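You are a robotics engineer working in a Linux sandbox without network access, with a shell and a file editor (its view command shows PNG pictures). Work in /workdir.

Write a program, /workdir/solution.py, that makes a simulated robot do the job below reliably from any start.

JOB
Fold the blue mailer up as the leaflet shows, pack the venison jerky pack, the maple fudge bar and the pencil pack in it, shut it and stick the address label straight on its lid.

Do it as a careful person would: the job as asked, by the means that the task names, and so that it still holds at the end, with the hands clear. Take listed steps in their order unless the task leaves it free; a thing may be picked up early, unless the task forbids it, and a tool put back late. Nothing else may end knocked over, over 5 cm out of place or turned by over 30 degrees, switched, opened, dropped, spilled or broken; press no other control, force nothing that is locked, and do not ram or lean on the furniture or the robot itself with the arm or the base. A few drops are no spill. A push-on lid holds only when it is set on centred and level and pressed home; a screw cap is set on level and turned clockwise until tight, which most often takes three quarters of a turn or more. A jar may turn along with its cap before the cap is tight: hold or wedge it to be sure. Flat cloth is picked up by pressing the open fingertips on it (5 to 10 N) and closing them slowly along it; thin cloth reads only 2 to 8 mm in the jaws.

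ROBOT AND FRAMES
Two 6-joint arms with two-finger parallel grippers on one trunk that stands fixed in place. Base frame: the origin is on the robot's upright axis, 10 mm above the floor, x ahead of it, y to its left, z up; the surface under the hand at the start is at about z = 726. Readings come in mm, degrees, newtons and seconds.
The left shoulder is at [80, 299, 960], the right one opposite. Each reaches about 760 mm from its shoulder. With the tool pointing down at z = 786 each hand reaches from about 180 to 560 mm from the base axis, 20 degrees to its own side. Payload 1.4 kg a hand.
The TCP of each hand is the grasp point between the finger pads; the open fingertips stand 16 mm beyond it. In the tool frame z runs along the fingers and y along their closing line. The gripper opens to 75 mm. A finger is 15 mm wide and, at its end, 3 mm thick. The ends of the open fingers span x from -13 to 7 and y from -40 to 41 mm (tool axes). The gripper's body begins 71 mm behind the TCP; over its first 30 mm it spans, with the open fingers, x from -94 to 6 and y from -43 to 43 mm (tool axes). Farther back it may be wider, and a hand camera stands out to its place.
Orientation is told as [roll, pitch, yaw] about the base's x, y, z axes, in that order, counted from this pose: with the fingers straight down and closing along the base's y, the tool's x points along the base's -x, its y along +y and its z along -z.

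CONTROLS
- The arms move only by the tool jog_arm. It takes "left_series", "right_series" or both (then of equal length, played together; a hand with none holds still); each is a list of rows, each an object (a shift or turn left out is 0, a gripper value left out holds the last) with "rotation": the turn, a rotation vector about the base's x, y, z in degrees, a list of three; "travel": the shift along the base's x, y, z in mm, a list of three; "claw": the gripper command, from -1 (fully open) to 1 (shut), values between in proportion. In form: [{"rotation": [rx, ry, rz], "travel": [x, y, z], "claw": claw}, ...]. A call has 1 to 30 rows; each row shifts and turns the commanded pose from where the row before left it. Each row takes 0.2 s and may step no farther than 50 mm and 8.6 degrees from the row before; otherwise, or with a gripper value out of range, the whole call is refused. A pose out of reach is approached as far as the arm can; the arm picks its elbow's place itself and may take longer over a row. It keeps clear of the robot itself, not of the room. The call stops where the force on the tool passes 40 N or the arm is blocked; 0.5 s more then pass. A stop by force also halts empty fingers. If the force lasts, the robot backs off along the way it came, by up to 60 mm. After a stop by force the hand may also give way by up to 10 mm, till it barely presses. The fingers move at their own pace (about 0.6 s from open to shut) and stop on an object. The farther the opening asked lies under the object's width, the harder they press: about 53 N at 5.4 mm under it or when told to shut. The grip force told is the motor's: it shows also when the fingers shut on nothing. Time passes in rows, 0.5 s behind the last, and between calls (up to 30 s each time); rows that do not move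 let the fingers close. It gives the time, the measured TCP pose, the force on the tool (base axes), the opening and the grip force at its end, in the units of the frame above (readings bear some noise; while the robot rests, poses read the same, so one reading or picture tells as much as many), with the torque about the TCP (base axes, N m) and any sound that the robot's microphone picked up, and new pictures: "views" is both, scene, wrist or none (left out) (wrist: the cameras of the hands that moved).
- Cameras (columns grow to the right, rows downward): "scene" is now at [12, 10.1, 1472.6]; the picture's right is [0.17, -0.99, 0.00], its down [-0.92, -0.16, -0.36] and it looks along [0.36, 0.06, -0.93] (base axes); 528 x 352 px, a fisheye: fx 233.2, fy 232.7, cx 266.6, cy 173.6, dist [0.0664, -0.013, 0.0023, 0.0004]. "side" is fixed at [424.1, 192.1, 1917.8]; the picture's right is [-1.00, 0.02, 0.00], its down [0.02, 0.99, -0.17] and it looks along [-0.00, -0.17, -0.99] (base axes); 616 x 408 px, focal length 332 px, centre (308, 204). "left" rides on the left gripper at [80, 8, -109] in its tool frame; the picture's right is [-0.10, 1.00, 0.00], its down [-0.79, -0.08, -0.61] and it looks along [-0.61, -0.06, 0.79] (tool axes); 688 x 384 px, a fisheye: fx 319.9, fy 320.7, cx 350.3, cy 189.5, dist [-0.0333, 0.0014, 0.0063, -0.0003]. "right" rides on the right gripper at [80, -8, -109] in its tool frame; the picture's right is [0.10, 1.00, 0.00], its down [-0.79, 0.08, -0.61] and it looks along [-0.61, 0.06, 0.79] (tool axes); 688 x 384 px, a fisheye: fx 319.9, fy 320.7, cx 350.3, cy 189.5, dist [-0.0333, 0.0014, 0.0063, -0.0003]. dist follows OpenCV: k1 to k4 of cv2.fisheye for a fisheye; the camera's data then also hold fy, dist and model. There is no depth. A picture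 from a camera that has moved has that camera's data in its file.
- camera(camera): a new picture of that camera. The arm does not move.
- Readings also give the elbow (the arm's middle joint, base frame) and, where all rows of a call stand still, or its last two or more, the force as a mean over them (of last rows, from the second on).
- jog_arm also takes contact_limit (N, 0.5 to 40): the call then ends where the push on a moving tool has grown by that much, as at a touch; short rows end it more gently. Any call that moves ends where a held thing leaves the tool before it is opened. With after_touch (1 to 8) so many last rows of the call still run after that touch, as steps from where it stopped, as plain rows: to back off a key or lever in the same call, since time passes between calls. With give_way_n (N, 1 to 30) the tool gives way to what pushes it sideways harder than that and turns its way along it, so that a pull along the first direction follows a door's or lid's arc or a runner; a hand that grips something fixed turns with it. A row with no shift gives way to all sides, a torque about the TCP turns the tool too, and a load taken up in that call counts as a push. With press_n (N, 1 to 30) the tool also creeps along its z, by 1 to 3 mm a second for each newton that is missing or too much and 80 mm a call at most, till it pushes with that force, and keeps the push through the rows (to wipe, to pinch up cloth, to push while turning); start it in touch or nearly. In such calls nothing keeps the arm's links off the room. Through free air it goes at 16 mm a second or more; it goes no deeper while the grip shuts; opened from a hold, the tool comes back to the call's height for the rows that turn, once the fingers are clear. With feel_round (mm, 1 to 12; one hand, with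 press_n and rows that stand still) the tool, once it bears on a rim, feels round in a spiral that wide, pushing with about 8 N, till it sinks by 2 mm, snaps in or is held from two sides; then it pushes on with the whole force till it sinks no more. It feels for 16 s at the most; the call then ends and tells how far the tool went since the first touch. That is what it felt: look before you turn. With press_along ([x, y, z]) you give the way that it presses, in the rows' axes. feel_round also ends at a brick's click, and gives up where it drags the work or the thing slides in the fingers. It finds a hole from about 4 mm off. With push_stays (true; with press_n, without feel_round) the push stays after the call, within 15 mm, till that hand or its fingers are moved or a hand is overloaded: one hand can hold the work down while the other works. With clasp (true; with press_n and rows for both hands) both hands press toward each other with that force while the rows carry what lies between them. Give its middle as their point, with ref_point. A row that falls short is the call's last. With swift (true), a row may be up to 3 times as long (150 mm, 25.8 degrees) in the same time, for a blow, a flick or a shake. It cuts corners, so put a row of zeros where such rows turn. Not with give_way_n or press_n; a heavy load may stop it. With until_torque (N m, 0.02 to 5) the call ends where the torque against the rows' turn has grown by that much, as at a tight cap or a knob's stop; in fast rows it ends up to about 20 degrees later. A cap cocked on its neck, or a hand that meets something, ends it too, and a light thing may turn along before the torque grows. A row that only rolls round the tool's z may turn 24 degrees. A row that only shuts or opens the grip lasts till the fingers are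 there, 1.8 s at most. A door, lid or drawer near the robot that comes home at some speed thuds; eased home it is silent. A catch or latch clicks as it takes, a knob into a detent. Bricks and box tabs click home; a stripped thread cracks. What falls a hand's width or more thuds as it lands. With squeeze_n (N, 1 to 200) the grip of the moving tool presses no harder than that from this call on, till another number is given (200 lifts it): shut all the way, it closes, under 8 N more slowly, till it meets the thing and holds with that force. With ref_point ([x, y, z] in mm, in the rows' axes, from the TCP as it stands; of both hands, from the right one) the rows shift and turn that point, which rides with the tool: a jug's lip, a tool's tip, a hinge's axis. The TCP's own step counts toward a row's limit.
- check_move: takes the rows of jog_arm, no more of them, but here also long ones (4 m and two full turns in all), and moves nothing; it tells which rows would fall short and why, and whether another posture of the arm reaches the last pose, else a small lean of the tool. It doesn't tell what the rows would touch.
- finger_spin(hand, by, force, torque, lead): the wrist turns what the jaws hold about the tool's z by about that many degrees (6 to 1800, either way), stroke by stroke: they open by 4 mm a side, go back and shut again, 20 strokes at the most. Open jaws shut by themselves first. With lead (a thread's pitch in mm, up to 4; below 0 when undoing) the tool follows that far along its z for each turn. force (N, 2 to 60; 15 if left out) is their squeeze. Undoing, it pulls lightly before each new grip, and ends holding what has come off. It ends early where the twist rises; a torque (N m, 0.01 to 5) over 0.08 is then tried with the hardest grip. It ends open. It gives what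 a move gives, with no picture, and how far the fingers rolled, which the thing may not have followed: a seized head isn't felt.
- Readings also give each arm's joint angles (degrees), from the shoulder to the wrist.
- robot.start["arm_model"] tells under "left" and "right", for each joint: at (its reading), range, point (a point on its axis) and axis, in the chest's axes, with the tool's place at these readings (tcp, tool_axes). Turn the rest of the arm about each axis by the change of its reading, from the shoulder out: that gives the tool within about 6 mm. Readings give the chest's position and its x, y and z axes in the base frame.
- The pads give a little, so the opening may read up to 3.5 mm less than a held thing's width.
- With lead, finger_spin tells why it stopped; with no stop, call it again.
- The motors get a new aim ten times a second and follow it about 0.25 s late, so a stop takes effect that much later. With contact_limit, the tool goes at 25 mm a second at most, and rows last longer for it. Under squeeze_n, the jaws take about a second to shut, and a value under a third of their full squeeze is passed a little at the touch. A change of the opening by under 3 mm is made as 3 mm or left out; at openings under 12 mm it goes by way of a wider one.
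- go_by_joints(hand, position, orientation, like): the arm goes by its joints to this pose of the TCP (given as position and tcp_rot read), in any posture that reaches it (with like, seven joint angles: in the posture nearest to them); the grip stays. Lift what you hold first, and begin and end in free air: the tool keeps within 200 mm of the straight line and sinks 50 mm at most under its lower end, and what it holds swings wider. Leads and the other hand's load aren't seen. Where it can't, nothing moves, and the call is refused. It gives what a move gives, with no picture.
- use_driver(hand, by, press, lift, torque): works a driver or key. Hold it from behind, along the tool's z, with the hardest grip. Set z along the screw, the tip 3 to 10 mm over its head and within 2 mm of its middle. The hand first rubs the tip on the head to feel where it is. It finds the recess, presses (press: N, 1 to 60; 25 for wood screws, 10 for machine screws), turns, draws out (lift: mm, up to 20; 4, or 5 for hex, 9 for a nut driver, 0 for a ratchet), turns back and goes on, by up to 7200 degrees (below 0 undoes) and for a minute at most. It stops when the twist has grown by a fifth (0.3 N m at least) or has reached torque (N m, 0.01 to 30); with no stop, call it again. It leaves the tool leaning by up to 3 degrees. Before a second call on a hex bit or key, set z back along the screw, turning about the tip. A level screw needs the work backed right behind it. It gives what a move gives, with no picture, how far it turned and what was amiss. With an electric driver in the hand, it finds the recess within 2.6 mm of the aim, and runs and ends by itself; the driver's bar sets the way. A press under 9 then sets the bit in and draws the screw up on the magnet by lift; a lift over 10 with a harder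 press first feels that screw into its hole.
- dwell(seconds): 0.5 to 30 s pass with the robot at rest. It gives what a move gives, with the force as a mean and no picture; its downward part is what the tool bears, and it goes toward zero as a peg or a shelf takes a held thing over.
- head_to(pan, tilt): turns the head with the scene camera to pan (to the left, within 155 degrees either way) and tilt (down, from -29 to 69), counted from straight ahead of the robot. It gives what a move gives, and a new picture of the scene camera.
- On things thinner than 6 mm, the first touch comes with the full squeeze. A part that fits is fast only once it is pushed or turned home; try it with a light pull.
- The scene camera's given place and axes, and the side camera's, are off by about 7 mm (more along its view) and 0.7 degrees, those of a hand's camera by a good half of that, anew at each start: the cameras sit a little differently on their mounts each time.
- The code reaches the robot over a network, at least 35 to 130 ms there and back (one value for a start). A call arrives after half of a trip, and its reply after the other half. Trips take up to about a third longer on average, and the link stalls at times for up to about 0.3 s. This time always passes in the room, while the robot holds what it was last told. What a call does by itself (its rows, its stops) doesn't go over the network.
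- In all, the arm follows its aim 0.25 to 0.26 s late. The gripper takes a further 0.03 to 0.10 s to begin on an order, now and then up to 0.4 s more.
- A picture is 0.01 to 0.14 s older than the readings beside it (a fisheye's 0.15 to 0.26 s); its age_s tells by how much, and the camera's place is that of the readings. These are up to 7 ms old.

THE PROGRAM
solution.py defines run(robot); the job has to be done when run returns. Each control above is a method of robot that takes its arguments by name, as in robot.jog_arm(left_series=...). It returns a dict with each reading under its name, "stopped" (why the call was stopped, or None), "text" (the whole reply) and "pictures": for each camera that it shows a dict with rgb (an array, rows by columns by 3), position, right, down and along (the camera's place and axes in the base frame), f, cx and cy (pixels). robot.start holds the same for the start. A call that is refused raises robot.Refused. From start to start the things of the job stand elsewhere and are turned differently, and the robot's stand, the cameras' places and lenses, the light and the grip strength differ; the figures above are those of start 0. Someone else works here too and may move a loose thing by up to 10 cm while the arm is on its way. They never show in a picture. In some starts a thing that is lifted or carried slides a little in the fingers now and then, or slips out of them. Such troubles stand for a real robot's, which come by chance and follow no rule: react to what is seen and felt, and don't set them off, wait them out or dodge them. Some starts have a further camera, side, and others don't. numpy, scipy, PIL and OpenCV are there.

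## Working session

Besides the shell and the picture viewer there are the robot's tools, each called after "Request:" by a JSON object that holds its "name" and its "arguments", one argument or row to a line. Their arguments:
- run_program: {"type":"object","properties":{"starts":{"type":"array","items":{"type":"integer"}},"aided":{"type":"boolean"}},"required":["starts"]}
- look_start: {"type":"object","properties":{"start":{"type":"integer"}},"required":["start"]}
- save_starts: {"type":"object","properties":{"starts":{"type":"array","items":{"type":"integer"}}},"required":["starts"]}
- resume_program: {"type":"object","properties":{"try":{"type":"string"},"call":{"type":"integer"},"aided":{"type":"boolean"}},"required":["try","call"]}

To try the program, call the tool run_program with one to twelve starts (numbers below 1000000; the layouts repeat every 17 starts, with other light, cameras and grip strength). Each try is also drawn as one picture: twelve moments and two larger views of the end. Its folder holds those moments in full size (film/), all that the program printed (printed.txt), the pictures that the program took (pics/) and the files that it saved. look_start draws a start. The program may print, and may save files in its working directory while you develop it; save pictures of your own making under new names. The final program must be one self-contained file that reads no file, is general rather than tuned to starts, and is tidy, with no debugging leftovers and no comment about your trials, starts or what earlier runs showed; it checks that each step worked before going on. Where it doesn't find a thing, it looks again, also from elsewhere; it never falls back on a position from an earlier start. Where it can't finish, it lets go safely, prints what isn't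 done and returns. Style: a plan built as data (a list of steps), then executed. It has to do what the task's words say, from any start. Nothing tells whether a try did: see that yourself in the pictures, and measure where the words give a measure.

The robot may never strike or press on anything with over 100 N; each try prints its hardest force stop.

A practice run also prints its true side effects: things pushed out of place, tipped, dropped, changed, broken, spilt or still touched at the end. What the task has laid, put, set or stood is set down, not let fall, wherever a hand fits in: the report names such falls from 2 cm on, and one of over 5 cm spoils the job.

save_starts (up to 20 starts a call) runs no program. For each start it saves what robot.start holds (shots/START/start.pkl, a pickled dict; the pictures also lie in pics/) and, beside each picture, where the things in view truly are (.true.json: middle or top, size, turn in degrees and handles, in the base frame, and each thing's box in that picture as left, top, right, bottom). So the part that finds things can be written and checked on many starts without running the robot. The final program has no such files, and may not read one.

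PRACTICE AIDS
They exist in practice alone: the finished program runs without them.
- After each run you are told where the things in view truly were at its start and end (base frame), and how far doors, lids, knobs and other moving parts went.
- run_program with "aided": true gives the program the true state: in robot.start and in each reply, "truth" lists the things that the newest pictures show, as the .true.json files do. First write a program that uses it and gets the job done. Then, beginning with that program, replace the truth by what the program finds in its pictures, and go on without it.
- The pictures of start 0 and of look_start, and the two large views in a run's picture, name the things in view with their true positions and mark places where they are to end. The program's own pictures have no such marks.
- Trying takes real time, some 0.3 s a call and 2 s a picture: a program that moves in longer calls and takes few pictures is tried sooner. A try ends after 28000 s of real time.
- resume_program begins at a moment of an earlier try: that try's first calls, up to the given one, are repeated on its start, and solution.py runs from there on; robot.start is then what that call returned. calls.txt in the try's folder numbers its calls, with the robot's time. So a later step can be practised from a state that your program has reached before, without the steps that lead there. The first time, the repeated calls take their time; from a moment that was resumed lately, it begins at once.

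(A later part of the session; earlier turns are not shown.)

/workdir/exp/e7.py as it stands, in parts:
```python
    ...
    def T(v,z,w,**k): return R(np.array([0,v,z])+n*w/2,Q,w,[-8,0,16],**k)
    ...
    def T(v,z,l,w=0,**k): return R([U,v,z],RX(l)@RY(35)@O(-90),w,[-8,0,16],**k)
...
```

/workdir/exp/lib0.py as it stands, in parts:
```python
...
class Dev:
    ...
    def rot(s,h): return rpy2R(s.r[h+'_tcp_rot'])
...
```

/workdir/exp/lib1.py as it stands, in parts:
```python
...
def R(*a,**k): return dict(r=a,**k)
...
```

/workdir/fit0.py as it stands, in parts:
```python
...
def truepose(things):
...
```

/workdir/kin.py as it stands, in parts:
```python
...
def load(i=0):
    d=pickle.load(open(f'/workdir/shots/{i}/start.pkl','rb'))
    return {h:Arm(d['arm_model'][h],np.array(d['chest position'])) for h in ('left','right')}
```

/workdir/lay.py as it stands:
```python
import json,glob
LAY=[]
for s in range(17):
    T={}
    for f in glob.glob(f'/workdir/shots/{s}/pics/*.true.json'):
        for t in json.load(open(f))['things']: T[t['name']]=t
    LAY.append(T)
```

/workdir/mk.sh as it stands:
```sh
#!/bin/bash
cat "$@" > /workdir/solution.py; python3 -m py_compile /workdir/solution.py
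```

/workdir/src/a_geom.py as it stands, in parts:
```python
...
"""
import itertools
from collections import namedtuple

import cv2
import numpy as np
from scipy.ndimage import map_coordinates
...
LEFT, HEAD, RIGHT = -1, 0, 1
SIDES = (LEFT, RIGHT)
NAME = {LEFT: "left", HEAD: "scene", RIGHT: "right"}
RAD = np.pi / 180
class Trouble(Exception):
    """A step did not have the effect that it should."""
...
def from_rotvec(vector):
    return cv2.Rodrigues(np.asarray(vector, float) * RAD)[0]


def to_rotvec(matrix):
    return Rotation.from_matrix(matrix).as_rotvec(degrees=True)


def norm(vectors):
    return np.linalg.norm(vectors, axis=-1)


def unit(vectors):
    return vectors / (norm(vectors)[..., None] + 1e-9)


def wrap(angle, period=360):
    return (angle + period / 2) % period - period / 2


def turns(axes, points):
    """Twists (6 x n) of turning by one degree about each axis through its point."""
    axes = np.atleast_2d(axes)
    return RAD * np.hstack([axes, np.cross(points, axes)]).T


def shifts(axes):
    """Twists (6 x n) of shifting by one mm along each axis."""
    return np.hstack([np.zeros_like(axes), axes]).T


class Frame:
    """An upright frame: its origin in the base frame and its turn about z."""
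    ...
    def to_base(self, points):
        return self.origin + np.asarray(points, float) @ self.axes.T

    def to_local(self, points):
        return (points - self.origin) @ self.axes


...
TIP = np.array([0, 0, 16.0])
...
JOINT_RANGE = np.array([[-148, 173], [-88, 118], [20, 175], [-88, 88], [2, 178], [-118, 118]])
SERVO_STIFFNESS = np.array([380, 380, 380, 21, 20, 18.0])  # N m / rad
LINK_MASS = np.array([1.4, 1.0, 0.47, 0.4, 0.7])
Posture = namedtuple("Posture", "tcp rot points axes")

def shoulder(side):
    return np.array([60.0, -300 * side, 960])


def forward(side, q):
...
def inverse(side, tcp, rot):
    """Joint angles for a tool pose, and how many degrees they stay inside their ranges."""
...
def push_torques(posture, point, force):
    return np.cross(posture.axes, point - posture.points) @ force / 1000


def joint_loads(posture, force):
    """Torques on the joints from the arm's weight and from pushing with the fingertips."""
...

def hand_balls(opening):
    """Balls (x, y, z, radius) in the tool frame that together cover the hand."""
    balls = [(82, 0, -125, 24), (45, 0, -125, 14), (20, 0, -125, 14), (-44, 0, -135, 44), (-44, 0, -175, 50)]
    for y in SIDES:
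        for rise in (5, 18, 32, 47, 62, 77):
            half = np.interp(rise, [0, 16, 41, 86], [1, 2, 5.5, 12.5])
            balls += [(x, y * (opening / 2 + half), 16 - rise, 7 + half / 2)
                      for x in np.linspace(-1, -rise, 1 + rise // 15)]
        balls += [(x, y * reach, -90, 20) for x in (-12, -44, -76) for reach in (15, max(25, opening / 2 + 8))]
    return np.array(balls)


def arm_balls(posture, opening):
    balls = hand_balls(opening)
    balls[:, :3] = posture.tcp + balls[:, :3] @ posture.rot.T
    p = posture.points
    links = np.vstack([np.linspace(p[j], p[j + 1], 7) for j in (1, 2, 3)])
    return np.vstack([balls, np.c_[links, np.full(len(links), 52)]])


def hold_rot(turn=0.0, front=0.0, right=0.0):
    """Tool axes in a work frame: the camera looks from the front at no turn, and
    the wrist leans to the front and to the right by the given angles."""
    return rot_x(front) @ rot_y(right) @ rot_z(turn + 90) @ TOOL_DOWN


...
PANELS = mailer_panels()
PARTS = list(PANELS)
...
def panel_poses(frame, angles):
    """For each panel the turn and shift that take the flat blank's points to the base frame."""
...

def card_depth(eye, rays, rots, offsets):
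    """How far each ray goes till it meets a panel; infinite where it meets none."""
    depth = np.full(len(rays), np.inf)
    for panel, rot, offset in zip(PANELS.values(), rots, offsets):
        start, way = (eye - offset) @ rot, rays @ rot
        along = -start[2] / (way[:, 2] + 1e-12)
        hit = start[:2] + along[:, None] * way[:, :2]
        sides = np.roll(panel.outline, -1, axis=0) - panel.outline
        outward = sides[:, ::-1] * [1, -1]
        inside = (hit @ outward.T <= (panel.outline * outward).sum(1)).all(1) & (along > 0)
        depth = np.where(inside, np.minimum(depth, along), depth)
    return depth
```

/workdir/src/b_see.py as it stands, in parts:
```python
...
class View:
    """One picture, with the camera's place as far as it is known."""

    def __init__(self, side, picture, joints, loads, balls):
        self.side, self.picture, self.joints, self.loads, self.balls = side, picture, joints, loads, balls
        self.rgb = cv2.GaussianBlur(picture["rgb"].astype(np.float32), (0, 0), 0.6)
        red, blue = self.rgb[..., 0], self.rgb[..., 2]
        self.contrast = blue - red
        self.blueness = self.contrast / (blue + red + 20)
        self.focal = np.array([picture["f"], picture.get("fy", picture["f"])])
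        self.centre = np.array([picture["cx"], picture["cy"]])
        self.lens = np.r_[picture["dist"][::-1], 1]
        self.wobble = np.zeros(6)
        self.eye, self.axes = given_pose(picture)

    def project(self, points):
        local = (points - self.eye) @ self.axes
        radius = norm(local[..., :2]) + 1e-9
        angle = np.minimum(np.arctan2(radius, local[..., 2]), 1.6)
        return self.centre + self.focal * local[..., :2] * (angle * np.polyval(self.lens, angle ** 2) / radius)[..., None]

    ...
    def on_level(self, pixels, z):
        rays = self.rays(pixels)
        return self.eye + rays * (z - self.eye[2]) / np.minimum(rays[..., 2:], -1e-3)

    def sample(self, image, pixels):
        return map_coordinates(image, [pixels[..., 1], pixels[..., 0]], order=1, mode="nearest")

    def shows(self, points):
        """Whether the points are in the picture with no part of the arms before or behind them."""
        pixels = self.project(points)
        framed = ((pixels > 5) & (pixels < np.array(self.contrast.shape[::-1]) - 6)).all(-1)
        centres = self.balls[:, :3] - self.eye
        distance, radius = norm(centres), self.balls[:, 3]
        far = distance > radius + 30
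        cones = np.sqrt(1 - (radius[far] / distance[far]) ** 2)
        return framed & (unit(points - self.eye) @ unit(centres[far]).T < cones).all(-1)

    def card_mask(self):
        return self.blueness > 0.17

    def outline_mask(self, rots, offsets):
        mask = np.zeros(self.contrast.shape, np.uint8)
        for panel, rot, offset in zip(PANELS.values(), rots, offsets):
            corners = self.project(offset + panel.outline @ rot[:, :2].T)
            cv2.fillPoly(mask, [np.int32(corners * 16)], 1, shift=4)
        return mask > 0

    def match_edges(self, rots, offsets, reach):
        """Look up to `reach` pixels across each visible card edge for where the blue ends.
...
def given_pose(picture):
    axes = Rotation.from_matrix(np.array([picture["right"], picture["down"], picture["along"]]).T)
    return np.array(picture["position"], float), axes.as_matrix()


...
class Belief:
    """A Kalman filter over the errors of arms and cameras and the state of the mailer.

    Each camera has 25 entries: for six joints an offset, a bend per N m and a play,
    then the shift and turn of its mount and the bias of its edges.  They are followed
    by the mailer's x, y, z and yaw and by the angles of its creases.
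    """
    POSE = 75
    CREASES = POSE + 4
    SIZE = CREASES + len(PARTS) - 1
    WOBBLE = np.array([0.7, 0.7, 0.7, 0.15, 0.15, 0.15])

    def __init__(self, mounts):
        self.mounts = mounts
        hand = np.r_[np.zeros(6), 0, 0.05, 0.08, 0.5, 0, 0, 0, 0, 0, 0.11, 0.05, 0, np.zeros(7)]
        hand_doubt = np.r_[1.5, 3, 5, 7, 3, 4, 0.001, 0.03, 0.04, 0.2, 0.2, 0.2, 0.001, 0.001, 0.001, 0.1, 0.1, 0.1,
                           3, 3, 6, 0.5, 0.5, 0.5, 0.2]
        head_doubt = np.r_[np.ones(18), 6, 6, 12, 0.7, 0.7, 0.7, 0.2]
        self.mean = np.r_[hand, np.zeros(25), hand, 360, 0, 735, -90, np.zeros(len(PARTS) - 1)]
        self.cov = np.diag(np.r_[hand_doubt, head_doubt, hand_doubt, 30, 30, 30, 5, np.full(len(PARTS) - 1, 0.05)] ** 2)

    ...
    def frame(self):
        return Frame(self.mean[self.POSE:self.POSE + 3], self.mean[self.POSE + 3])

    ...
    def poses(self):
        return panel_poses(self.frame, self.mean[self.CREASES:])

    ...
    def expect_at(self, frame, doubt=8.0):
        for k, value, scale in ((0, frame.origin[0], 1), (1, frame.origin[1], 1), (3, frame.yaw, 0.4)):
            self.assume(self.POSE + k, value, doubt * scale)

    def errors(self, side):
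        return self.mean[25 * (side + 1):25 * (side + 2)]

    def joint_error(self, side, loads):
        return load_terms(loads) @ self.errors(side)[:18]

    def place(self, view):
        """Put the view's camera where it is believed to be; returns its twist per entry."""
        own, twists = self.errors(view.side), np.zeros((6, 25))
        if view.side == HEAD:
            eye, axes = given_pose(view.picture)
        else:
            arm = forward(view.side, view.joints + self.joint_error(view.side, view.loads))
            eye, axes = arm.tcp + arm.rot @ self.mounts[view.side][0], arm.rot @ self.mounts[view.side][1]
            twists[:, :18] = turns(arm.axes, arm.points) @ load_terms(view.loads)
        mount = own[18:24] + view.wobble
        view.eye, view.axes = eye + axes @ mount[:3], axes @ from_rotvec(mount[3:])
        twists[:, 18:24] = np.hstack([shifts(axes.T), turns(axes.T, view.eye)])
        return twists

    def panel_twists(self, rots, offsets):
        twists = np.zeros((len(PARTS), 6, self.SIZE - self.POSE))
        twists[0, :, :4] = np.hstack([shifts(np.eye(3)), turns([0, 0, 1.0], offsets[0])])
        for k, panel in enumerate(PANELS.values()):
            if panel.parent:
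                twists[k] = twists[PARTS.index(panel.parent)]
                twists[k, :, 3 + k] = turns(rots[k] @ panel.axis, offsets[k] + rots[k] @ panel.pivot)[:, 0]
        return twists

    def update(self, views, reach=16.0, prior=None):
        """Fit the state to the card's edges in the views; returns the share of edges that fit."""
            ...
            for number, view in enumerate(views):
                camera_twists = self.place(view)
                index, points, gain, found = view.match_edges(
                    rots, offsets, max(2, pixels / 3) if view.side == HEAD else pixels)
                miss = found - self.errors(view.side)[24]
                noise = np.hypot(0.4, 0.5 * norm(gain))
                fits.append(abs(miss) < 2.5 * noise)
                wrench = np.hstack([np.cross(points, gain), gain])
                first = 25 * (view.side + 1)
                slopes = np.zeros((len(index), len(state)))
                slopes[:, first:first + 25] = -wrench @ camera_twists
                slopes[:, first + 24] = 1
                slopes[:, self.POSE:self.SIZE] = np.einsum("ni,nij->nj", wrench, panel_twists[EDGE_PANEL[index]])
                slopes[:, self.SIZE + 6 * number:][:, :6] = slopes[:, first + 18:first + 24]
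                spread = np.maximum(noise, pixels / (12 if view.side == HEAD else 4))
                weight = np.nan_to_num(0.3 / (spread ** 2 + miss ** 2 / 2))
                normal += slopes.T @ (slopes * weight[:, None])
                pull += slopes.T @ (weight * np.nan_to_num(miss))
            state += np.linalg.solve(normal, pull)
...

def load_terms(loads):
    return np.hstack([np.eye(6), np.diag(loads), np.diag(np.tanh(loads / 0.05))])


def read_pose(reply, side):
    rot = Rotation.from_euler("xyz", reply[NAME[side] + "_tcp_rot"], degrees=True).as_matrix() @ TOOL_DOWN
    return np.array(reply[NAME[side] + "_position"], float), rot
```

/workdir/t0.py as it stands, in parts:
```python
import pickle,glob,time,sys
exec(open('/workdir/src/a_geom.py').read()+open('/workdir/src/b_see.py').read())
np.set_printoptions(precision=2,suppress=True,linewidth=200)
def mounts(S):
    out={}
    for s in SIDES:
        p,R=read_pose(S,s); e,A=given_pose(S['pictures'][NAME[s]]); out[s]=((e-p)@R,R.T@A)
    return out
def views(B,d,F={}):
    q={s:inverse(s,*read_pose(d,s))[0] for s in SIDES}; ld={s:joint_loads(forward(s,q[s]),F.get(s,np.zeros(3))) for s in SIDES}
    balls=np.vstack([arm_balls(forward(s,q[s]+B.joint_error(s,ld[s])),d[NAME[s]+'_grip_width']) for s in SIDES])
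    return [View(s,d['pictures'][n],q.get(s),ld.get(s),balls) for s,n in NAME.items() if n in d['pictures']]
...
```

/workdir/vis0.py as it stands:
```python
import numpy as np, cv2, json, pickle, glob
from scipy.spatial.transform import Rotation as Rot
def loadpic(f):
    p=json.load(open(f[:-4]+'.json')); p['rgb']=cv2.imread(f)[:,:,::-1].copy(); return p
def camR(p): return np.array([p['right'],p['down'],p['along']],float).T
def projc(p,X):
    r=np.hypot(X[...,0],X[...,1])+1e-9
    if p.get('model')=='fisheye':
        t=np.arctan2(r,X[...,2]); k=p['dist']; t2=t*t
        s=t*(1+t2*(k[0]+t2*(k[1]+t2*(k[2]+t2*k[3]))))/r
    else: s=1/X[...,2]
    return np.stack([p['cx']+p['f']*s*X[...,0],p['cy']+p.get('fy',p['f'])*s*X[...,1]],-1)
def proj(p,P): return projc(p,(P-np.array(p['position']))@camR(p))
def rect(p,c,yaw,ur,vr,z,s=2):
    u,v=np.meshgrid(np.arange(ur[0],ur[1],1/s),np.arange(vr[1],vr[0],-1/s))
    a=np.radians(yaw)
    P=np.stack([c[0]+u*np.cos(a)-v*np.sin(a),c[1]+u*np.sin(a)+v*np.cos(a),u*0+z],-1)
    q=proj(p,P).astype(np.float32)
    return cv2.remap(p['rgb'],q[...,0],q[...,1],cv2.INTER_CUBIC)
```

View /workdir/v/a.png

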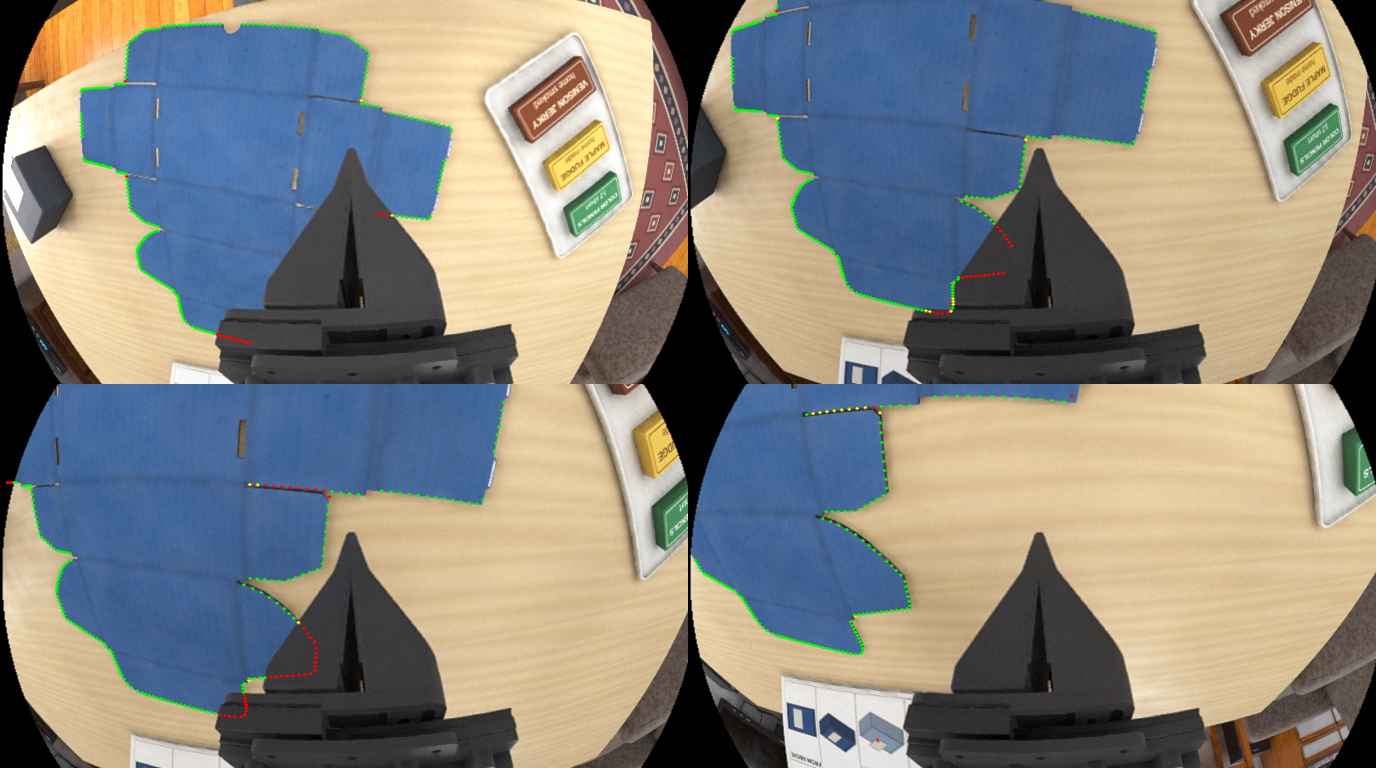

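```bash
cd /workdir; cat > t2.py <<'E'
from t0 import *
from fit0 import truepose
OBS={}
for st in (11,16,3):
    B=Belief(None); B.mounts,B.mean,B.cov=pickle.load(open(f'v/b{st}.pkl','rb'))
    D=[pickle.load(open(f,'rb')) for f in sorted(glob.glob(f'runs/006_start{st}/s*_cal.pkl'))]
    c,yaw=truepose({t['name']:t for d in D for t in d['truth']}); T=Frame(c-[0,0,1.2],yaw)
    m=B.mean.copy(); B.WOBBLE=Belief.WOBBLE*20
    for d in D:
        B.mean=m.copy(); B.cov=np.eye(B.SIZE)*1e-8; V=views(B,d); B.update(V,20); v=V[0]
        i,P,g,f=v.match_edges(*B.poses(),4); ok=np.isfinite(f); P,g,f=P[ok],g[ok],f[ok]; q=v.project(P)
        sl=np.stack([v.project(P+s)-q for s in np.eye(3)],-1); n=np.einsum('nij,nj->ni',np.linalg.pinv(sl.transpose(0,2,1)),g)
        OBS.setdefault((st,v.side),[]).append((v.joints,v.loads,T.to_base(B.frame.to_local(P)),q+n*f[:,None],n,B.mounts[v.side],(v.focal,v.centre,v.lens)))
pickle.dump(OBS,open('v/obs2.pkl','wb'))
E
python3 t2.py; cat > t3.py <<'E'
from t0 import *
from scipy.optimize import least_squares
from types import SimpleNamespace as NS
np.set_printoptions(precision=1,suppress=True,linewidth=200)
OBS=pickle.load(open('v/obs2.pkl','rb'))
def res(x,O,s,free,each=0):
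    r=[]
    for q,ld,P,px,n,m,(f,c,k) in O:
        a=forward(s,q+x[:6]+ld*[0,.045,.08,.47,0,0]*(1+x[15])+np.tanh(ld/.05)*[0,0,0,.08,.03,0]); R=a.rot@m[1]
        v=NS(eye=a.tcp+a.rot@m[0]+R@x[6:9]+x[12:15],axes=R@from_rotvec(x[9:12]),focal=f*(1+x[16]/100),centre=c+x[17:19],lens=k+[0,0,0,x[19]/100,0])
        r.append(((View.project(v,P)-px)*n).sum(1))
    if each: return np.array([np.median(abs(e)) for e in r])
    return np.r_[np.concatenate(r),x[6:9]/5,x[9:12]/.5,x[12:]/free]
for (st,s),O in OBS.items():
  for free in ([30,30,30,1,.001,.001,.001,.001],[30,30,30,1,3,5,5,3]):
    o=least_squares(res,np.zeros(20),args=(O,s,np.array(free)),loss='soft_l1',f_scale=.5,x_scale='jac'); print(st,s,'%.2f'%np.mean(abs(o.fun)),o.x)
    if (st,s)==(3,-1): print(res(o.x,O,s,0,1))
E
python3 t3.py
```

```text
11 1 0.55 [ 0.4 -0.7  0.7 -0.5  1.   3.3  1.4  0.2  0.7 -0.4 -0.2 -0.2  4.1 -1.6  1.4 -0.2  0.   0.  -0.  -0. ]
11 1 0.54 [ 0.4 -0.7  0.7 -0.5  1.   3.1  2.2  0.1 -0.3 -0.3  0.  -0.   4.2 -1.9  1.6 -0.3  0.4  2.4 -0.2 -0.3]
11 -1 0.55 [  0.3  -0.6   0.5  -0.7   1.1  -2.9  -0.8  -3.6 -10.3  -0.4  -0.   -0.    1.2  -3.8   2.2  -0.2   0.   -0.   -0.   -0. ]
11 -1 0.53 [  0.4  -0.6   0.4  -0.7   1.1  -3.1  -1.7  -4.1 -11.2  -0.2  -0.3  -0.1   1.4  -3.3   2.2  -0.2   0.5  -2.6  -2.   -0.3]
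16 1 0.72 [ 0.3 -1.   0.8  1.3  0.1  2.6  1.9 -1.2  8.2 -0.8  0.4  0.1 13.  -2.5  1.5  0.   0.  -0.  -0.   0. ]
16 1 0.72 [ 0.3 -1.1  0.8  1.4  0.1  2.8  1.4 -1.4  8.2 -0.7  0.1  0.  13.1 -2.5  1.3  0.1  0.  -2.4 -0.7  0.1]
16 -1 0.58 [ 0.3 -0.7  0.4  0.7  0.5  1.2 -0.4 -2.3 -6.3  0.   0.2  0.1  7.7  0.7 -1.  -0.3  0.  -0.  -0.  -0. ]
16 -1 0.58 [ 0.3 -0.7  0.4  0.7  0.5  1.1 -0.8 -2.6 -7.3  0.1  0.1  0.1  7.7  0.9 -0.9 -0.3  0.4 -1.2 -0.5 -0.2]
3 1 0.90 [ 0.3 -0.1 -0.3 -1.8  0.6  3.2  4.9  1.1 -5.6 -0.7 -0.2 -0.2 -5.8 -2.4  2.3 -0.4  0.   0.  -0.   0. ]
3 1 0.88 [ 0.3 -0.  -0.3 -1.8  0.6  2.9  5.7  0.6 -6.3 -0.2 -0.1 -0.1 -5.3 -2.8  2.5 -0.4  0.2  1.4 -3.2 -0. ]
3 -1 2.39 [-0.4  0.3 -3.8  8.9 -1.   1.2 -0.9 -7.3  5.5 -0.9  0.   0.  20.7 -0.2 -9.5  0.5  0.  -0.  -0.   0. ]
[3.4 4.6 7.8 4.  1.2 0.9 1.1 1.3 1.1 2.5 0.4 2.3 1. ]
3 -1 2.32 [ -0.2   0.6  -3.9   9.   -1.    1.   -1.3 -10.9  -1.4  -0.1   0.1   0.1  22.3   1.7  -8.1   0.4   2.9   0.4  -7.5  -1.2]
[2.5 4.7 6.9 1.9 1.3 0.7 1.2 1.5 1.1 2.1 0.7 2.5 0.9]
```

```bash
cd /workdir; for r in 006_start3 035_start11 036_start11 044_start11; do ls -l --time-style=full-iso runs/$r/solution.py runs/$r/film.png runs/$r/log.txt 2>/dev/null | awk '{print $7,$9}'; tail -1 runs/$r/calls.txt; ls -l --time-style=full-iso runs/$r/s0*.pkl | awk '{print $7}' | sed -n '1p;$p'; done; python3 fitc.py; cat dry.py | cut -c1-200 | head -20
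```

```text
00:00:00.000000000 runs/006_start3/film.png
21:55:34.526428940 runs/006_start3/log.txt
21:54:24.191994723 runs/006_start3/solution.py
29 69.7 s jog_arm
21:54:29.641506378
21:55:32.335262101
00:00:00.000000000 runs/035_start11/film.png
23:37:15.604215428 runs/035_start11/log.txt
23:30:59.345979174 runs/035_start11/solution.py
72 228.9 s jog_arm
23:31:59.225954775
23:37:15.604447188
00:00:00.000000000 runs/036_start11/film.png
23:42:43.695072804 runs/036_start11/log.txt
23:38:11.713241473 runs/036_start11/solution.py
59 206.1 s camera
23:38:52.202275400
23:42:43.698239902
00:00:00.000000000 runs/044_start11/film.png
00:03:58.822393248 runs/044_start11/log.txt
00:02:23.484343921 runs/044_start11/solution.py
88 293.6 s jog_arm
00:02:38.666887346
00:03:58.822645968
[193.6 555.1 830.1] 
 [[ 352.1   39.1 -187.2  100.5    0.2]
 [ -41.8 -167.8  -45.8 -190.9   70.5]
 [ -61.4  -58.8   20.5 -138.    34.5]] [-70.5  -7.6  -0.2  -0.2   5.6  48.7] [-32.1 -18.4  -6.4  11.4  37.   63.1]
import sys,pickle,runpy,os,numpy as np,json,glob
from scipy.spatial.transform import Rotation as Rot
from scipy.spatial import cKDTree
sys.path.insert(0,'/workdir'); import kin,hand
st=int(sys.argv[1]); os.makedirs('/tmp/dry',exist_ok=True); os.chdir('/tmp/dry'); os.system('rm -f /tmp/dry/*')
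G={}; exec(open('/workdir/solution.py').read(),G)
class TT(dict):
    def __missing__(s,k): return dict(now=40)
class Fake:
    class Refused(Exception): pass
    def __init__(s):
        s.start=pickle.load(open(f'/workdir/shots/{st}/start.pkl','rb')); s.A=kin.load(st)
        if 'STATE' in G: s.start.update(G['STATE']['r']); s.start['t']=1
        s.r=dict(s.start); s.r['pictures']={}; s.r['dry']=1; s.bad={}
    def jog_arm(s,**k):
        for i in range(max(len(k.get(h+'_series',[])) for h in ('left','right'))):
          X={}
          for h in ('left','right'):
            p=np.array(s.r[h+'_position']);R=kin.rpy2R(s.r[h+'_tcp_rot']);q=np.array(s.r[h+'_joint angles'])[kin.Arm.J]
            row=k[h+'_series'][i] if h+'_series' in k else {}
```

```bash
cd /workdir; for r in 006_start3 006_start11 006_start16; do ls -l --time-style=full-iso runs/$r/s0*.pkl | awk '{print $7}' | sed -n '1p;$p'; done
python3 - <<'E'
import pickle,glob
d=pickle.load(open(sorted(glob.glob('/workdir/runs/044*/s*.pkl'))[-2],'rb')); print(d['text']); print([k for k in d])
E
grep -h '!!' runs/0*/log.txt | sed 's/[0-9.-]\+/N/g' | sort | uniq -c | sort -rn | cut -c1-330 | head -20
```

```text
21:54:29.641506378
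21:55:32.335262101
21:54:31.122527179
21:55:33.459718814
21:54:29.518099565
21:55:31.667598591
t: 290.3
left_position: [362.1, 77.2, 769.1]
left_tcp_rot: [-1.2, -29.0, 3.5]
left_ft_force: [-0.5, 1.4, 16.8]
left_mean force: [-0.37, 1.43, 16.66]
left_ft_torque: [-0.14, 0.02, -0.08]
left_grip_width: 8.7
left_finger_force: 53.9
left_joint angles: [40.5, 28.4, 0.0, 123.6, 5.5, 108.8, 39.9]
left_elbow: [170.9, 205.1, 1192.2]
right_position: [361.4, -108.6, 744.8]
right_tcp_rot: [-0.7, -28.2, 5.3]
right_ft_force: [0.6, -0.9, 26.5]
right_mean force: [0.19, -0.91, 25.71]
right_ft_torque: [-0.09, 0.99, 0.01]
right_grip_width: 14.1
right_finger_force: 0.3
right_joint angles: [36.0, 29.9, 0.0, 130.0, -4.4, 104.6, 27.7]
right_elbow: [183.0, -210.8, 1189.2]
left joints allow a turn about the tool's z of: [170.0, -80.0]
right joints allow a turn about the tool's z of: [90.0, -150.0]
chest position: [-0.2, 0.1, 959.8]
chest axes: [[1.0, 0.0, 0.0005], [0.0, 1.0, -0.0001], [-0.0005, 0.0001, 1.0]]
head pan, tilt: [-2.0, 68.8]
heard: click, click
['stopped', 'text', 't', 'left_position', 'left_tcp_rot', 'left_ft_force', 'left_mean force', 'left_ft_torque', 'left_grip_width', 'left_finger_force', 'left_joint angles', 'left_elbow', 'right_position', 'right_tcp_rot', 'right_ft_force', 'right_mean force', 'right_ft_torque', 'right_grip_width', 'right_finger_force', 'right_joint angles', 'right_elbow', "left joints allow a turn about the tool's z of", "right joints allow a turn about the tool's z of", 'chest position', 'chest axes', 'head pan, tilt', 'heard', 'truth', 'pictures']
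     14     !! ['stops so far: N, the hardest at N N']
     12     !! ['']
      7     !! ["left hand out of reach, approached as far as the arm can: row N (row N: the arm would meet the robot's body; short by N mm and N degrees)"]
      6     !! ["right hand out of reach, approached as far as the arm can: row N (row N: the arm would meet the robot's body; short by N mm and N degrees)"]
      5     !! ['stopped in row N (left hand): the held thing left the tool; the commanded pose is now the measured one']
      4     !! ['stopped in row N (left hand): the force on the tool passed its limit at N N (the readings are from after the stop); the commanded pose is now the mea']
      4     !! ['right hand out of reach, approached as far as the arm can: row N (row N: joint N at its end (N is at the shoulder); short by N mm and N degrees)']
      3     !! ['stopped in row N (right hand): the force on the tool passed its limit at N N (the readings are from after the stop); the commanded pose is now the m']
      3     !! ['left hand out of reach, approached as far as the arm can: row N (row N: joint N at its end (N is at the shoulder); short by N mm and N degrees)']
      3     !! ["left hand out of reach, approached as far as the arm can: row N (row N: the arm can't take that pose from this posture; short by N mm and N degre"]
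      2     !! ['heard: click, click']
      2     !! ["stopped in row N (left hand): the force on the tool changed by as much as was asked; the commanded pose now lies on the row's line, as far along as the tool got"]
      1     !! ['the left wrist leant on something, up to N N', 'hardest press of base, trunk or arm so far: N N', 'stopped in row N (left hand): the arm was blocked; the commanded pose is now the measured one']
      1     !! ['stops so far: N, the hardest at N N', 'stopped in row N (left hand): the force on the tool passed its limit at N N (the readings are from after the stop); the commanded pose is now the me']
      1     !! ['stopped in row N (right hand): the force on the tool passed its limit at N N (the readings are from after the stop); the commanded pose is now the me']
      1     !! ['stopped in row N (left hand): the arm was blocked (hand on something outside); the commanded pose is now the measured one']
      1     !! ['stopped in row N (left hand): the arm was blocked (arm near the other arm); the commanded pose is now the measured one']
      1     !! ['left hand out of reach, approached as far as the arm can: row N (row N: joint N at its end (N is at the shoulder); short by N mm and N degrees)', "right hand out of reach, approached as far as the arm can: row N (row N: the arm can't take that pose from this posture; short by N mm and N de"]
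      1     !! ["stopped in row N (right hand): the force on the tool changed by as much as was asked; the commanded pose now lies on the row's line, as far along as the tool got"]
      1     !! ["right hand out of reach, approached as far as the arm can: row N (row N: the arm can't take that pose from this posture; short by N mm and N degr"]
```

```bash
cd /workdir; python3 - <<'E'
s=open('src/a_geom.py').read()
s=s.replace("import itertools\nfrom collections import namedtuple\n","import itertools\nimport re\nfrom collections import namedtuple\nfrom functools import lru_cache, partial\n")
s=s.replace("from scipy.spatial.transform","from scipy.spatial import cKDTree\nfrom scipy.spatial.distance import cdist\nfrom scipy.spatial.transform")
s=s.replace("def hand_balls(opening):","@lru_cache(None)\ndef hand_balls(opening):")
s=s.replace("    balls = hand_balls(opening)\n","    balls = hand_balls(round(opening)).copy()\n")
s=s.replace("max(25, opening / 2 + 8)","max(28, opening / 2 + 8)")
s=s.replace('''Posture = namedtuple''','''PLATE = np.array([[-200, -420, 840], [165, 420, 895]])  # corners of the plate that bears the arms
Posture = namedtuple''')
s=s.replace('''def card_depth(''','''def card_points(rots, offsets):
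    """Points spread over all panels."""
    points = []
    for panel, rot, offset in zip(PANELS.values(), rots, offsets):
        low, high = panel.outline.min(0), panel.outline.max(0)
        points.append(offset + lattice(low, high, 14) @ rot[:, :2].T)
    return np.vstack(points)


def card_depth(''')
s=s.replace('''def turns(axes''','''def lattice(low, high, pitch):
    """Points that fill a box, its faces included."""
    return np.array(list(itertools.product(
        *[np.linspace(a, b, int(np.ceil((b - a) / pitch)) + 1) for a, b in zip(low, high)])))


def turns(axes''')
open('src/a_geom.py','w').write(s)

s=open('src/b_see.py').read()
a=s.index('    def shows(self'); b=s.index('    def card_mask')
s=s[:a]+'''    def mask_robot(self, balls):
        """Mark the pixels that show the room and not the robot or the rim of the lens."""
        rows, columns = self.contrast.shape
        pixels = np.dstack(np.meshgrid(np.arange(1.5, columns, 4), np.arange(1.5, rows, 4)))
        rays = self.rays(pixels)
        centres = balls[:, :3] - self.eye
        far = norm(centres) > balls[:, 3] + 30
        cones = np.sqrt(1 - (balls[far, 3] / norm(centres[far])) ** 2)
        clear = (rays @ unit(centres[far]).T < cones).all(-1) & (norm(pixels - self.centre) < columns / 2)
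        if self.side == HEAD:
            clear &= self.on_level(pixels, PLATE[1, 2] - 20)[..., 0] > PLATE[1, 0]
        self.clear = np.kron(cv2.erode(np.uint8(clear), np.ones((3, 3))), np.ones((4, 4))) > 0

    def shows(self, points):
        pixels = self.project(points)
        framed = ((pixels > 5) & (pixels < np.array(self.clear.shape[::-1]) - 6)).all(-1)
        return framed & (self.sample(np.uint8(self.clear), pixels) > 0)

'''+s[b:]
s=s.replace("def __init__(self, side, picture, joints, loads, balls):\n        self.side, self.picture, self.joints, self.loads, self.balls = side, picture, joints, loads, balls","def __init__(self, side, picture, joints=None, push=None):\n        self.side, self.picture, self.joints, self.push = side, picture, joints, push")
s=s.replace('''    Each camera has 25 entries: for six joints an offset, a bend per N m and a play,
    then the shift and turn of its mount and the bias of its edges.  They are followed
    by the mailer's x, y, z and yaw and by the angles of its creases.
    """
    POSE = 75''','''    Each camera has 28 entries: for six joints an offset, a bend per N m and a play,
    then the shift and turn of its mount, the bias of its edges and the shift of the
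    shoulder.  They are followed by the mailer's x, y, z and yaw and by its creases.
    """
    CAMERA = 28
    POSE = 3 * CAMERA''')
a=s.index('        hand = np.r_[np.zeros(6)'); b=s.index('        self.cov = np.diag(np.r_[hand_doubt')
s=s[:a]+'''        hand = np.r_[np.zeros(6), 0, 0.04, 0.07, 0.45, 0, 0, 0, 0, 0, 0.08, 0.03, 0, np.zeros(10)]
        hand_doubt = np.r_[0.5, 1, 1.5, 4, 1.5, 4, 0.001, 0.03, 0.04, 0.2, 0.2, 0.2, 0.001, 0.001, 0.001, 0.1, 0.1, 0.1,
                           3, 3, 6, 0.5, 0.5, 0.5, 0.2, 12, 5, 6]
        head_doubt = np.r_[np.ones(18), 6, 6, 12, 0.7, 0.7, 0.7, 0.2, np.ones(3)]
        self.mean = np.r_[hand, np.zeros(self.CAMERA), hand, 360, 0, 735, -90, np.zeros(len(PARTS) - 1)]
'''+s[b:]
a=s.index('    def errors(self'); b=s.index('        mount = own[18:24]')
s=s[:a]+'''    def errors(self, side):
        return self.mean[self.CAMERA * (side + 1):][:self.CAMERA]

    def posture(self, side, joints, push):
        """Where an arm truly is when its joints read like this."""
        own = self.errors(side)
        arm = forward(side, joints + load_terms(side, joints, push) @ own[:18])
        return arm._replace(tcp=arm.tcp + own[25:], points=arm.points + own[25:])

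    def joints_for(self, side, tcp, rot, push):
        """What the joints read when the tool is truly there, and their margin."""
        own = self.errors(side)
        true, margin = inverse(side, tcp - own[25:], rot)
        joints = true - own[:6]
        for _ in range(2):
            joints = true - load_terms(side, joints, push) @ own[:18]
        return joints, margin

    def place(self, view):
        """Put the view's camera where it is believed to be; returns its twist per entry."""
        own, twists = self.errors(view.side), np.zeros((6, self.CAMERA))
        if view.side == HEAD:
            eye, axes = given_pose(view.picture)
        else:
            arm = self.posture(view.side, view.joints, view.push)
            eye, axes = arm.tcp + arm.rot @ self.mounts[view.side][0], arm.rot @ self.mounts[view.side][1]
            twists[:, :18] = turns(arm.axes, arm.points) @ load_terms(view.side, view.joints, view.push)
            twists[:, 25:] = shifts(np.eye(3))
'''+s[b:]
s=s.replace("first = 25 * (view.side + 1)","first = self.CAMERA * (view.side + 1)").replace("first:first + 25]","first:first + self.CAMERA]")
s=s.replace("def load_terms(loads):\n","def load_terms(side, joints, push):\n    loads = joint_loads(forward(side, joints), push)\n")
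s=s.replace('''    def panel_twists(''','''    def search(self, view, yaws):
        """Put the mailer where its outline covers the blue of the picture best; returns how well."""
        score = np.float32(np.where(view.card_mask(), 1, -1) * view.clear)
        score = cv2.copyMakeBorder(score, *[80] * 4, cv2.BORDER_CONSTANT)
        frame = self.frame
        for turns_tried in (yaws, np.arange(-12, 13, 3), np.arange(-3, 4)):
            found = []
            for yaw in frame.yaw + np.array(turns_tried):
                mask = np.uint8(view.outline_mask(*panel_poses(Frame(frame.origin, yaw), self.mean[self.CREASES:])))
                x, y, width, height = cv2.boundingRect(mask)
                match = cv2.matchTemplate(score, np.float32(mask[y:y + height, x:x + width]), cv2.TM_CCORR)
                _, best, _, corner = cv2.minMaxLoc(match)
                found.append((best / mask.sum(), yaw, np.subtract(corner, (x + 80, y + 80))))
            share, yaw, shift = max(found, key=lambda entry: entry[0])
            frame = Frame(view.on_level(view.project(frame.origin) + shift, self.table), wrap(yaw + 90) - 90)
        self.expect_at(frame, 15)
        return share

    def panel_twists(''')
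open('src/b_see.py','w').write(s)
E
cat > src/c_move.py <<'E'


# ---------------------------------------------------------------- motion

NO_PUSH = np.zeros(3)
OPEN = 75

# Where a point of the tool is to go, and how hard it is to push there.  What is left out stays.
Aim = namedtuple("Aim", "side at rot jaws point push pace rows", defaults=(None, None, None, None, None, 30, 1))
Row = namedtuple("Row", "joints push jaws point")


def down(force):
    return np.array([0, 0, -force])


class Arm:
    """What one arm was last asked to do, and the commands that make it do so."""

    def __init__(self, side, reply):
        self.side = side
        self.jaws = reply[NAME[side] + "_grip_width"]
        self.read(reply)
        self.wanted = Row(self.joints, NO_PUSH, self.jaws, TIP)
        self.sent = self.pose

    def read(self, reply):
        self.pose = read_pose(reply, self.side)
        self.joints = inverse(self.side, *self.pose)[0]
        self.opening = reply[NAME[self.side] + "_grip_width"]
        self.force = np.array(reply[NAME[self.side] + "_ft_force"])
        self.torque = np.array(reply[NAME[self.side] + "_ft_torque"])

    def give_in(self):
        """After a stop the robot holds the pose that it reads."""
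        self.wanted = self.wanted._replace(joints=self.joints, push=NO_PUSH)
        self.sent = self.pose

    def command(self, row):
        """The pose to command so that the soft joints come to the row's pose with its push."""
        arm = forward(self.side, row.joints)
        torques = push_torques(arm, arm.tcp + arm.rot @ row.point, row.push)
        return forward(self.side, row.joints + torques / SERVO_STIFFNESS / RAD)[:2]

    def step(self, row):
        """One row of jog_arm toward the given one, and whether it gets there."""
        tcp, rot = self.command(row)
        travel, rotation = tcp - self.sent[0], to_rotvec(rot @ self.sent[1].T)
        excess = max(1, norm(travel) / 49, norm(rotation) / 8.4)
        travel, rotation = travel / excess, rotation / excess
        self.sent, self.wanted = (self.sent[0] + travel, from_rotvec(rotation) @ self.sent[1]), row
        step = {"travel": travel.tolist(), "rotation": rotation.tolist()}
        if row.jaws != self.jaws:
            self.jaws, step["claw"] = row.jaws, float(np.clip(1 - 2 * row.jaws / OPEN, -1, 1))
        return step, excess == 1


class Rig:
    """Both arms and the cameras, moved in true coordinates."""

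    def __init__(self, robot):
        self.robot = robot
        self.arms = {side: Arm(side, robot.start) for side in SIDES}
        mounts = {}
        for side, arm in self.arms.items():
            eye, axes = given_pose(robot.start["pictures"][NAME[side]])
            mounts[side] = (eye - arm.pose[0]) @ arm.pose[1], arm.pose[1].T @ axes
        self.belief = Belief(mounts)
        self.obstacles = {}
        self.clicks = 0
        self.random = np.random.default_rng(0)

    def call(self, control, **arguments):
        try:
            reply = getattr(self.robot, control)(**arguments)
        except self.robot.Refused as refusal:
            raise Trouble(f"{control} was refused: {refusal}")
        if "left_position" in reply:
            for arm in self.arms.values():
                arm.read(reply)
        self.clicks += str(reply.get("heard")).count("click")
        return reply

    def posture(self, side):
        return self.belief.posture(side, self.arms[side].joints, self.arms[side].wanted.push)

    def balls(self, side):
        return arm_balls(self.posture(side), self.arms[side].opening)

    def place_of(self, side, frame=None):
        arm = self.posture(side)
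        return (frame or self.belief.frame).to_local(arm.tcp + arm.rot @ self.arms[side].wanted.point)

    def picture(self, side):
        picture = self.call("camera", camera=NAME[side])["pictures"][NAME[side]]
        arm = self.arms.get(side)
        view = View(side, picture, arm.joints, arm.wanted.push) if arm else View(side, picture)
        self.belief.place(view)
        view.mask_robot(np.vstack([self.balls(LEFT), self.balls(RIGHT)]))
        return view

    def play(self, rows, **options):
        """Send rows (each a dict by side); returns whether a touch ended them early."""
        rows = list(rows)
        while rows:
            series, numbers, done = {side: [] for row in rows for side in row}, [], 0
            while done < len(rows) and len(numbers) < 30:
                steps = {side: self.arms[side].step(rows[done].get(side, self.arms[side].wanted)) for side in series}
                for side in series:
                    series[side].append(steps[side][0])
                numbers.append(done)
                done += all(arrived for _, arrived in steps.values())
            reply = self.call("jog_arm", **{NAME[side] + "_series": series[side] for side in series}, **options)
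            if reply["stopped"] or "out of reach" in reply["text"]:
                for side in series:
                    self.arms[side].give_in()
                    self.arms[side].jaws = None
                let_go = re.search(r"stopped in row (\d+).*held thing left", reply["text"])
                if let_go:
                    done = numbers[min(int(let_go[1]), len(numbers)) - 1]
                elif reply["stopped"] and "contact_limit" in options:
                    return True
                else:
                    raise Trouble(reply["stopped"] or "a pose was out of reach")
            rows = rows[done:]
        return False

    def resolve(self, aim, last, frame):
        """An aim's start and end in the base frame, each as place of the point, axes and push."""
        point = last.point if aim.point is None else np.array(aim.point, float)
        arm = self.belief.posture(aim.side, last.joints, last.push)
        start = arm.tcp + arm.rot @ point, arm.rot, last.push
        end = (start[0] if aim.at is None else frame.to_base(aim.at),
               start[1] if aim.rot is None else frame.axes @ aim.rot,
               start[2] if aim.push is None else frame.axes @ aim.push)
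        return start, end, last._replace(point=point, jaws=last.jaws if aim.jaws is None else aim.jaws)

    def rows_for(self, steps, frame):
        """Rows for straight moves through the steps, and the least margin of the joints."""
        last = {side: arm.wanted for side, arm in self.arms.items()}
        rows, margins = [], []
        for step in steps:
            aims = [step] if isinstance(step, Aim) else step
            legs = [(aim, *self.resolve(aim, last[aim.side], frame)) for aim in aims]
            count = int(np.ceil(max(
                max(aim.rows, norm(b[0] - a[0]) / aim.pace, norm(to_rotvec(b[1] @ a[1].T)) / 6, norm(b[2] - a[2]) / 9)
                for aim, a, b, _ in legs) - 0.02))
            for share in np.arange(1, count + 1) / count:
                for aim, a, b, row in legs:
                    rot = from_rotvec(share * to_rotvec(b[1] @ a[1].T)) @ a[1]
                    place, push = a[0] + share * (b[0] - a[0]), a[2] + share * (b[2] - a[2])
                    joints, margin = self.belief.joints_for(aim.side, place - rot @ row.point, rot, push)
                    last[aim.side] = row._replace(joints=joints, push=push)
                    margins.append(margin)
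                rows.append({aim.side: last[aim.side] for aim in aims})
        return rows, min(margins)

    def move(self, *steps, frame=None, **options):
        """Go straight through the steps; a step is an aim, or a list of aims for both hands."""
        rows, margin = self.rows_for(steps, frame or self.belief.frame)
        if margin < -1:
            raise Trouble("a move would leave the arm's reach")
        return self.play(rows, **options)

    def clearance_test(self, side, opening, others=None):
        """A function that tells how far the arm stays from everything at given joint angles."""
        tree = cKDTree(np.vstack([card_points(*self.belief.poses()), *self.obstacles.values()]))
        others = self.balls(-side) if others is None else others

        def clearance(joints):
            balls = arm_balls(self.belief.posture(side, joints, NO_PUSH), opening)
            centres = balls[:, :3]
            plate = norm(centres - np.clip(centres, *PLATE)) - 10
            plate[-21:-16] = np.inf
            gaps = [tree.query(centres, distance_upper_bound=120)[0], centres[:, 2] - self.belief.table, plate,
                    (cdist(centres, others[:, :3]) - others[:, 3]).min(1) - 10]
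            return (np.min(gaps, axis=0) - balls[:, 3]).min()

        return clearance

    def route(self, side, goal, opening, room):
        """Joint angles, row by row, of a way that keeps `room` from everything."""
        clearance = self.clearance_test(side, opening)
        limits = JOINT_RANGE.T - self.belief.errors(side)[:6] + [[4], [-4]]
        corners = np.linspace(self.arms[side].wanted.joints, goal, 4)
        at_start, at_goal = clearance(corners[0]), clearance(goal)
        best = None
        for attempt in range(300):
            trial = corners.copy()
            if attempt:
                which = (slice(1, 2), slice(2, 3), slice(1, 3))[attempt % 3]
                trial[which] = np.clip(trial[which] + self.random.normal(0, self.random.uniform(3, 22), 6), *limits)
            way = np.vstack([joint_steps(side, a, b) for a, b in zip(trial, trial[1:])])
            gone = np.cumsum(abs(np.diff(way, axis=0, prepend=trial[:1])).max(1))
            needed = np.minimum(room, np.minimum(at_start + gone, at_goal + gone[-1] - gone) - 4)
            lack = np.maximum(needed - [clearance(joints) for joints in way], 0)
            cost = 4 * lack.sum() + 0.5 * gone[-1]
            if best is None or cost < best[0]:
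                best, corners = (cost, way, lack.max()), trial
            if best[2] < 2 + attempt / 30:
                return best[1]
        raise Trouble("there is no free way for the arm")

    def travel(self, *aims, frame=None, room=25):
        """Take hands through free air to their aims, one after the other."""
        for aim in aims:
            arm = self.arms[aim.side]
            _, (place, rot, _), row = self.resolve(aim, arm.wanted, frame or self.belief.frame)
            goal, margin = self.belief.joints_for(aim.side, place - rot @ row.point, rot, NO_PUSH)
            if margin < -1:
                raise Trouble("a pose is out of reach")
            way = self.route(aim.side, goal, max(row.jaws, arm.opening), room)
            self.play({aim.side: row._replace(joints=joints, push=NO_PUSH)} for joints in [*way, goal, goal])


def joint_steps(side, start, end):
    """Joint angles after start, up to end, about a brisk row apart."""
    poses = [forward(side, joints) for joints in np.linspace(start, end, 4)]
    rows = max(max(norm(b.tcp - a.tcp) / 40, norm(cv2.Rodrigues(b.rot @ a.rot.T)[0].T)[0] / (7.5 * RAD))
               for a, b in zip(poses, poses[1:]))
    return np.linspace(start, end, int(3 * rows) + 2)[1:]
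E
cat > exp/c1.py <<'E'

import pickle
def run(robot):
    rig=Rig(robot); B=rig.belief; n=[0]
    def shot(side,tag):
        r=robot.camera(camera=NAME[side]); n[0]+=1
        pickle.dump(dict(last[0],pictures=r['pictures'],truth=r['truth'],keys=list(r),sent={s:a.sent for s,a in rig.arms.items()},prev=prev.copy(),cam=dict(r,pictures=0,truth=0)),open('s%03d_%s.pkl'%(n[0],tag),'wb')); return r
    last=[None]; call=rig.call; prev={}
    def c(*a,**k):
        r=call(*a,**k); last[0]=r; return r
    rig.call=c
    play=rig.play
    def p(rows,**k):
        rows=list(rows); s=list(rows[0])[0]; prev[s]=np.array([rig.arms[s].wanted.joints]+[r[s].joints for r in rows]); return play(rows,**k)
    rig.play=p
    F=Frame([0,0,0],-90)
    park=lambda s:Aim(s,[s*530,240,940],hold_rot(-s*50),0,TIP)
    rig.travel(park(-1),park(1),frame=F)
    robot.head_to(pan=0,tilt=66); r=shot(HEAD,'survey')
    t=[t for t in r['truth'] if t['name']=='blue mailer'][0]
    B.mean[B.POSE:B.POSE+4]=[*t['centre'],t['yaw']]
    for t2 in r['truth']:
        if t2['name']=='address label': rig.obstacles['f']=np.array(t2['centre'])+lattice([-90,-90,-70],[120,90,5],25)
    G=Frame(t['centre'],-90); rg=np.random.default_rng(int(t['centre'][0]))
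    for s in SIDES:
        cl=rig.clearance_test(s,0); A=[]
        while len(A)<32:
            a=Aim(s,[s*rg.uniform(-40,260),rg.uniform(-140,150),rg.uniform(70,220)],hold_rot(s*rg.uniform(-95,100),rg.uniform(-35,45),s*rg.uniform(-20,45)),0,TIP)
            R=G.axes@a.rot; tcp=G.to_base(a.at)-R@TIP; q,m=B.joints_for(s,tcp,R,NO_PUSH)
            e=tcp+R@B.mounts[s][0]; d=(R@B.mounts[s][1])[:,2]
            if m>10 and cl(q)>35 and d@unit(B.frame.to_base([0,40,0])-e)>0.8: A.append((a,q))
        O=[A.pop()]
        while A: O.append(A.pop(np.argmin([abs(q-O[-1][1]).max() for a,q in A])))
        for a,q in O+O[2:30:7]:
            try: rig.travel(a,frame=G,room=35); shot(s,'cal')
            except Trouble as e: print(s,q.round(),e,[l for l in last[0]['text'].split('\n') if 'reach' in l][:1])
        rig.travel(park(s),frame=F)
E
./mk.sh src/a_geom.py src/b_see.py src/c_move.py exp/c1.py
cat > fake.py <<'E'
import pickle,numpy as np,os,sys,time,json
from scipy.spatial.transform import Rotation as Rot
from lay import LAY
R0=np.diag([-1.,1,-1])
class Fake:
    class Refused(Exception): pass
    def __init__(s,st):
        s.start=pickle.load(open(f'/workdir/shots/{st}/start.pkl','rb')); s.r=dict(s.start,text='',stopped=None,truth=list(LAY[st].values())); s.n=0
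    def jog_arm(s,**k):
        for h in ('left','right'):
            p=np.array(s.r[h+'_position']); R=Rot.from_euler('xyz',s.r[h+'_tcp_rot'],degrees=True)
            for row in k.get(h+'_series',[]):
                assert np.linalg.norm(row['travel'])<=50 and np.linalg.norm(row['rotation'])<=8.6
                p=p+row['travel']; R=Rot.from_rotvec(row['rotation'],degrees=True)*R
                if 'claw' in row: s.r[h+'_grip_width']=37.5*(1-row['claw'])
            s.r[h+'_position']=p; s.r[h+'_tcp_rot']=R.as_euler('xyz',degrees=True)
        s.r['t']+=.6+.2*max(len(k.get(h+'_series',[])) for h in ('left','right')); s.n+=1
        return dict(s.r)
    def camera(s,**k): return dict(s.r)
    head_to=dwell=camera
if __name__=='__main__':
    os.makedirs('/tmp/dry',exist_ok=True); os.chdir('/tmp/dry'); G={}; exec(open('/workdir/solution.py').read(),G)
    for st in sys.argv[1:]:
        t=time.time(); f=Fake(int(st)); G['run'](f); print(st,'calls',f.n,'sim',f.r['t'],'cpu',time.time()-t)
E
python3 fake.py 0 3 6; rm -f /tmp/dry/*; df -h /workdir | tail -1
```

```text
0 calls 76 sim 198.79999999999993 cpu 1.0388696193695068
3 calls 76 sim 201.79999999999993 cpu 1.0000462532043457
6 calls 76 sim 191.19999999999993 cpu 1.0994398593902588
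/dev/vda        252G  2.9G   79G   4% /
```

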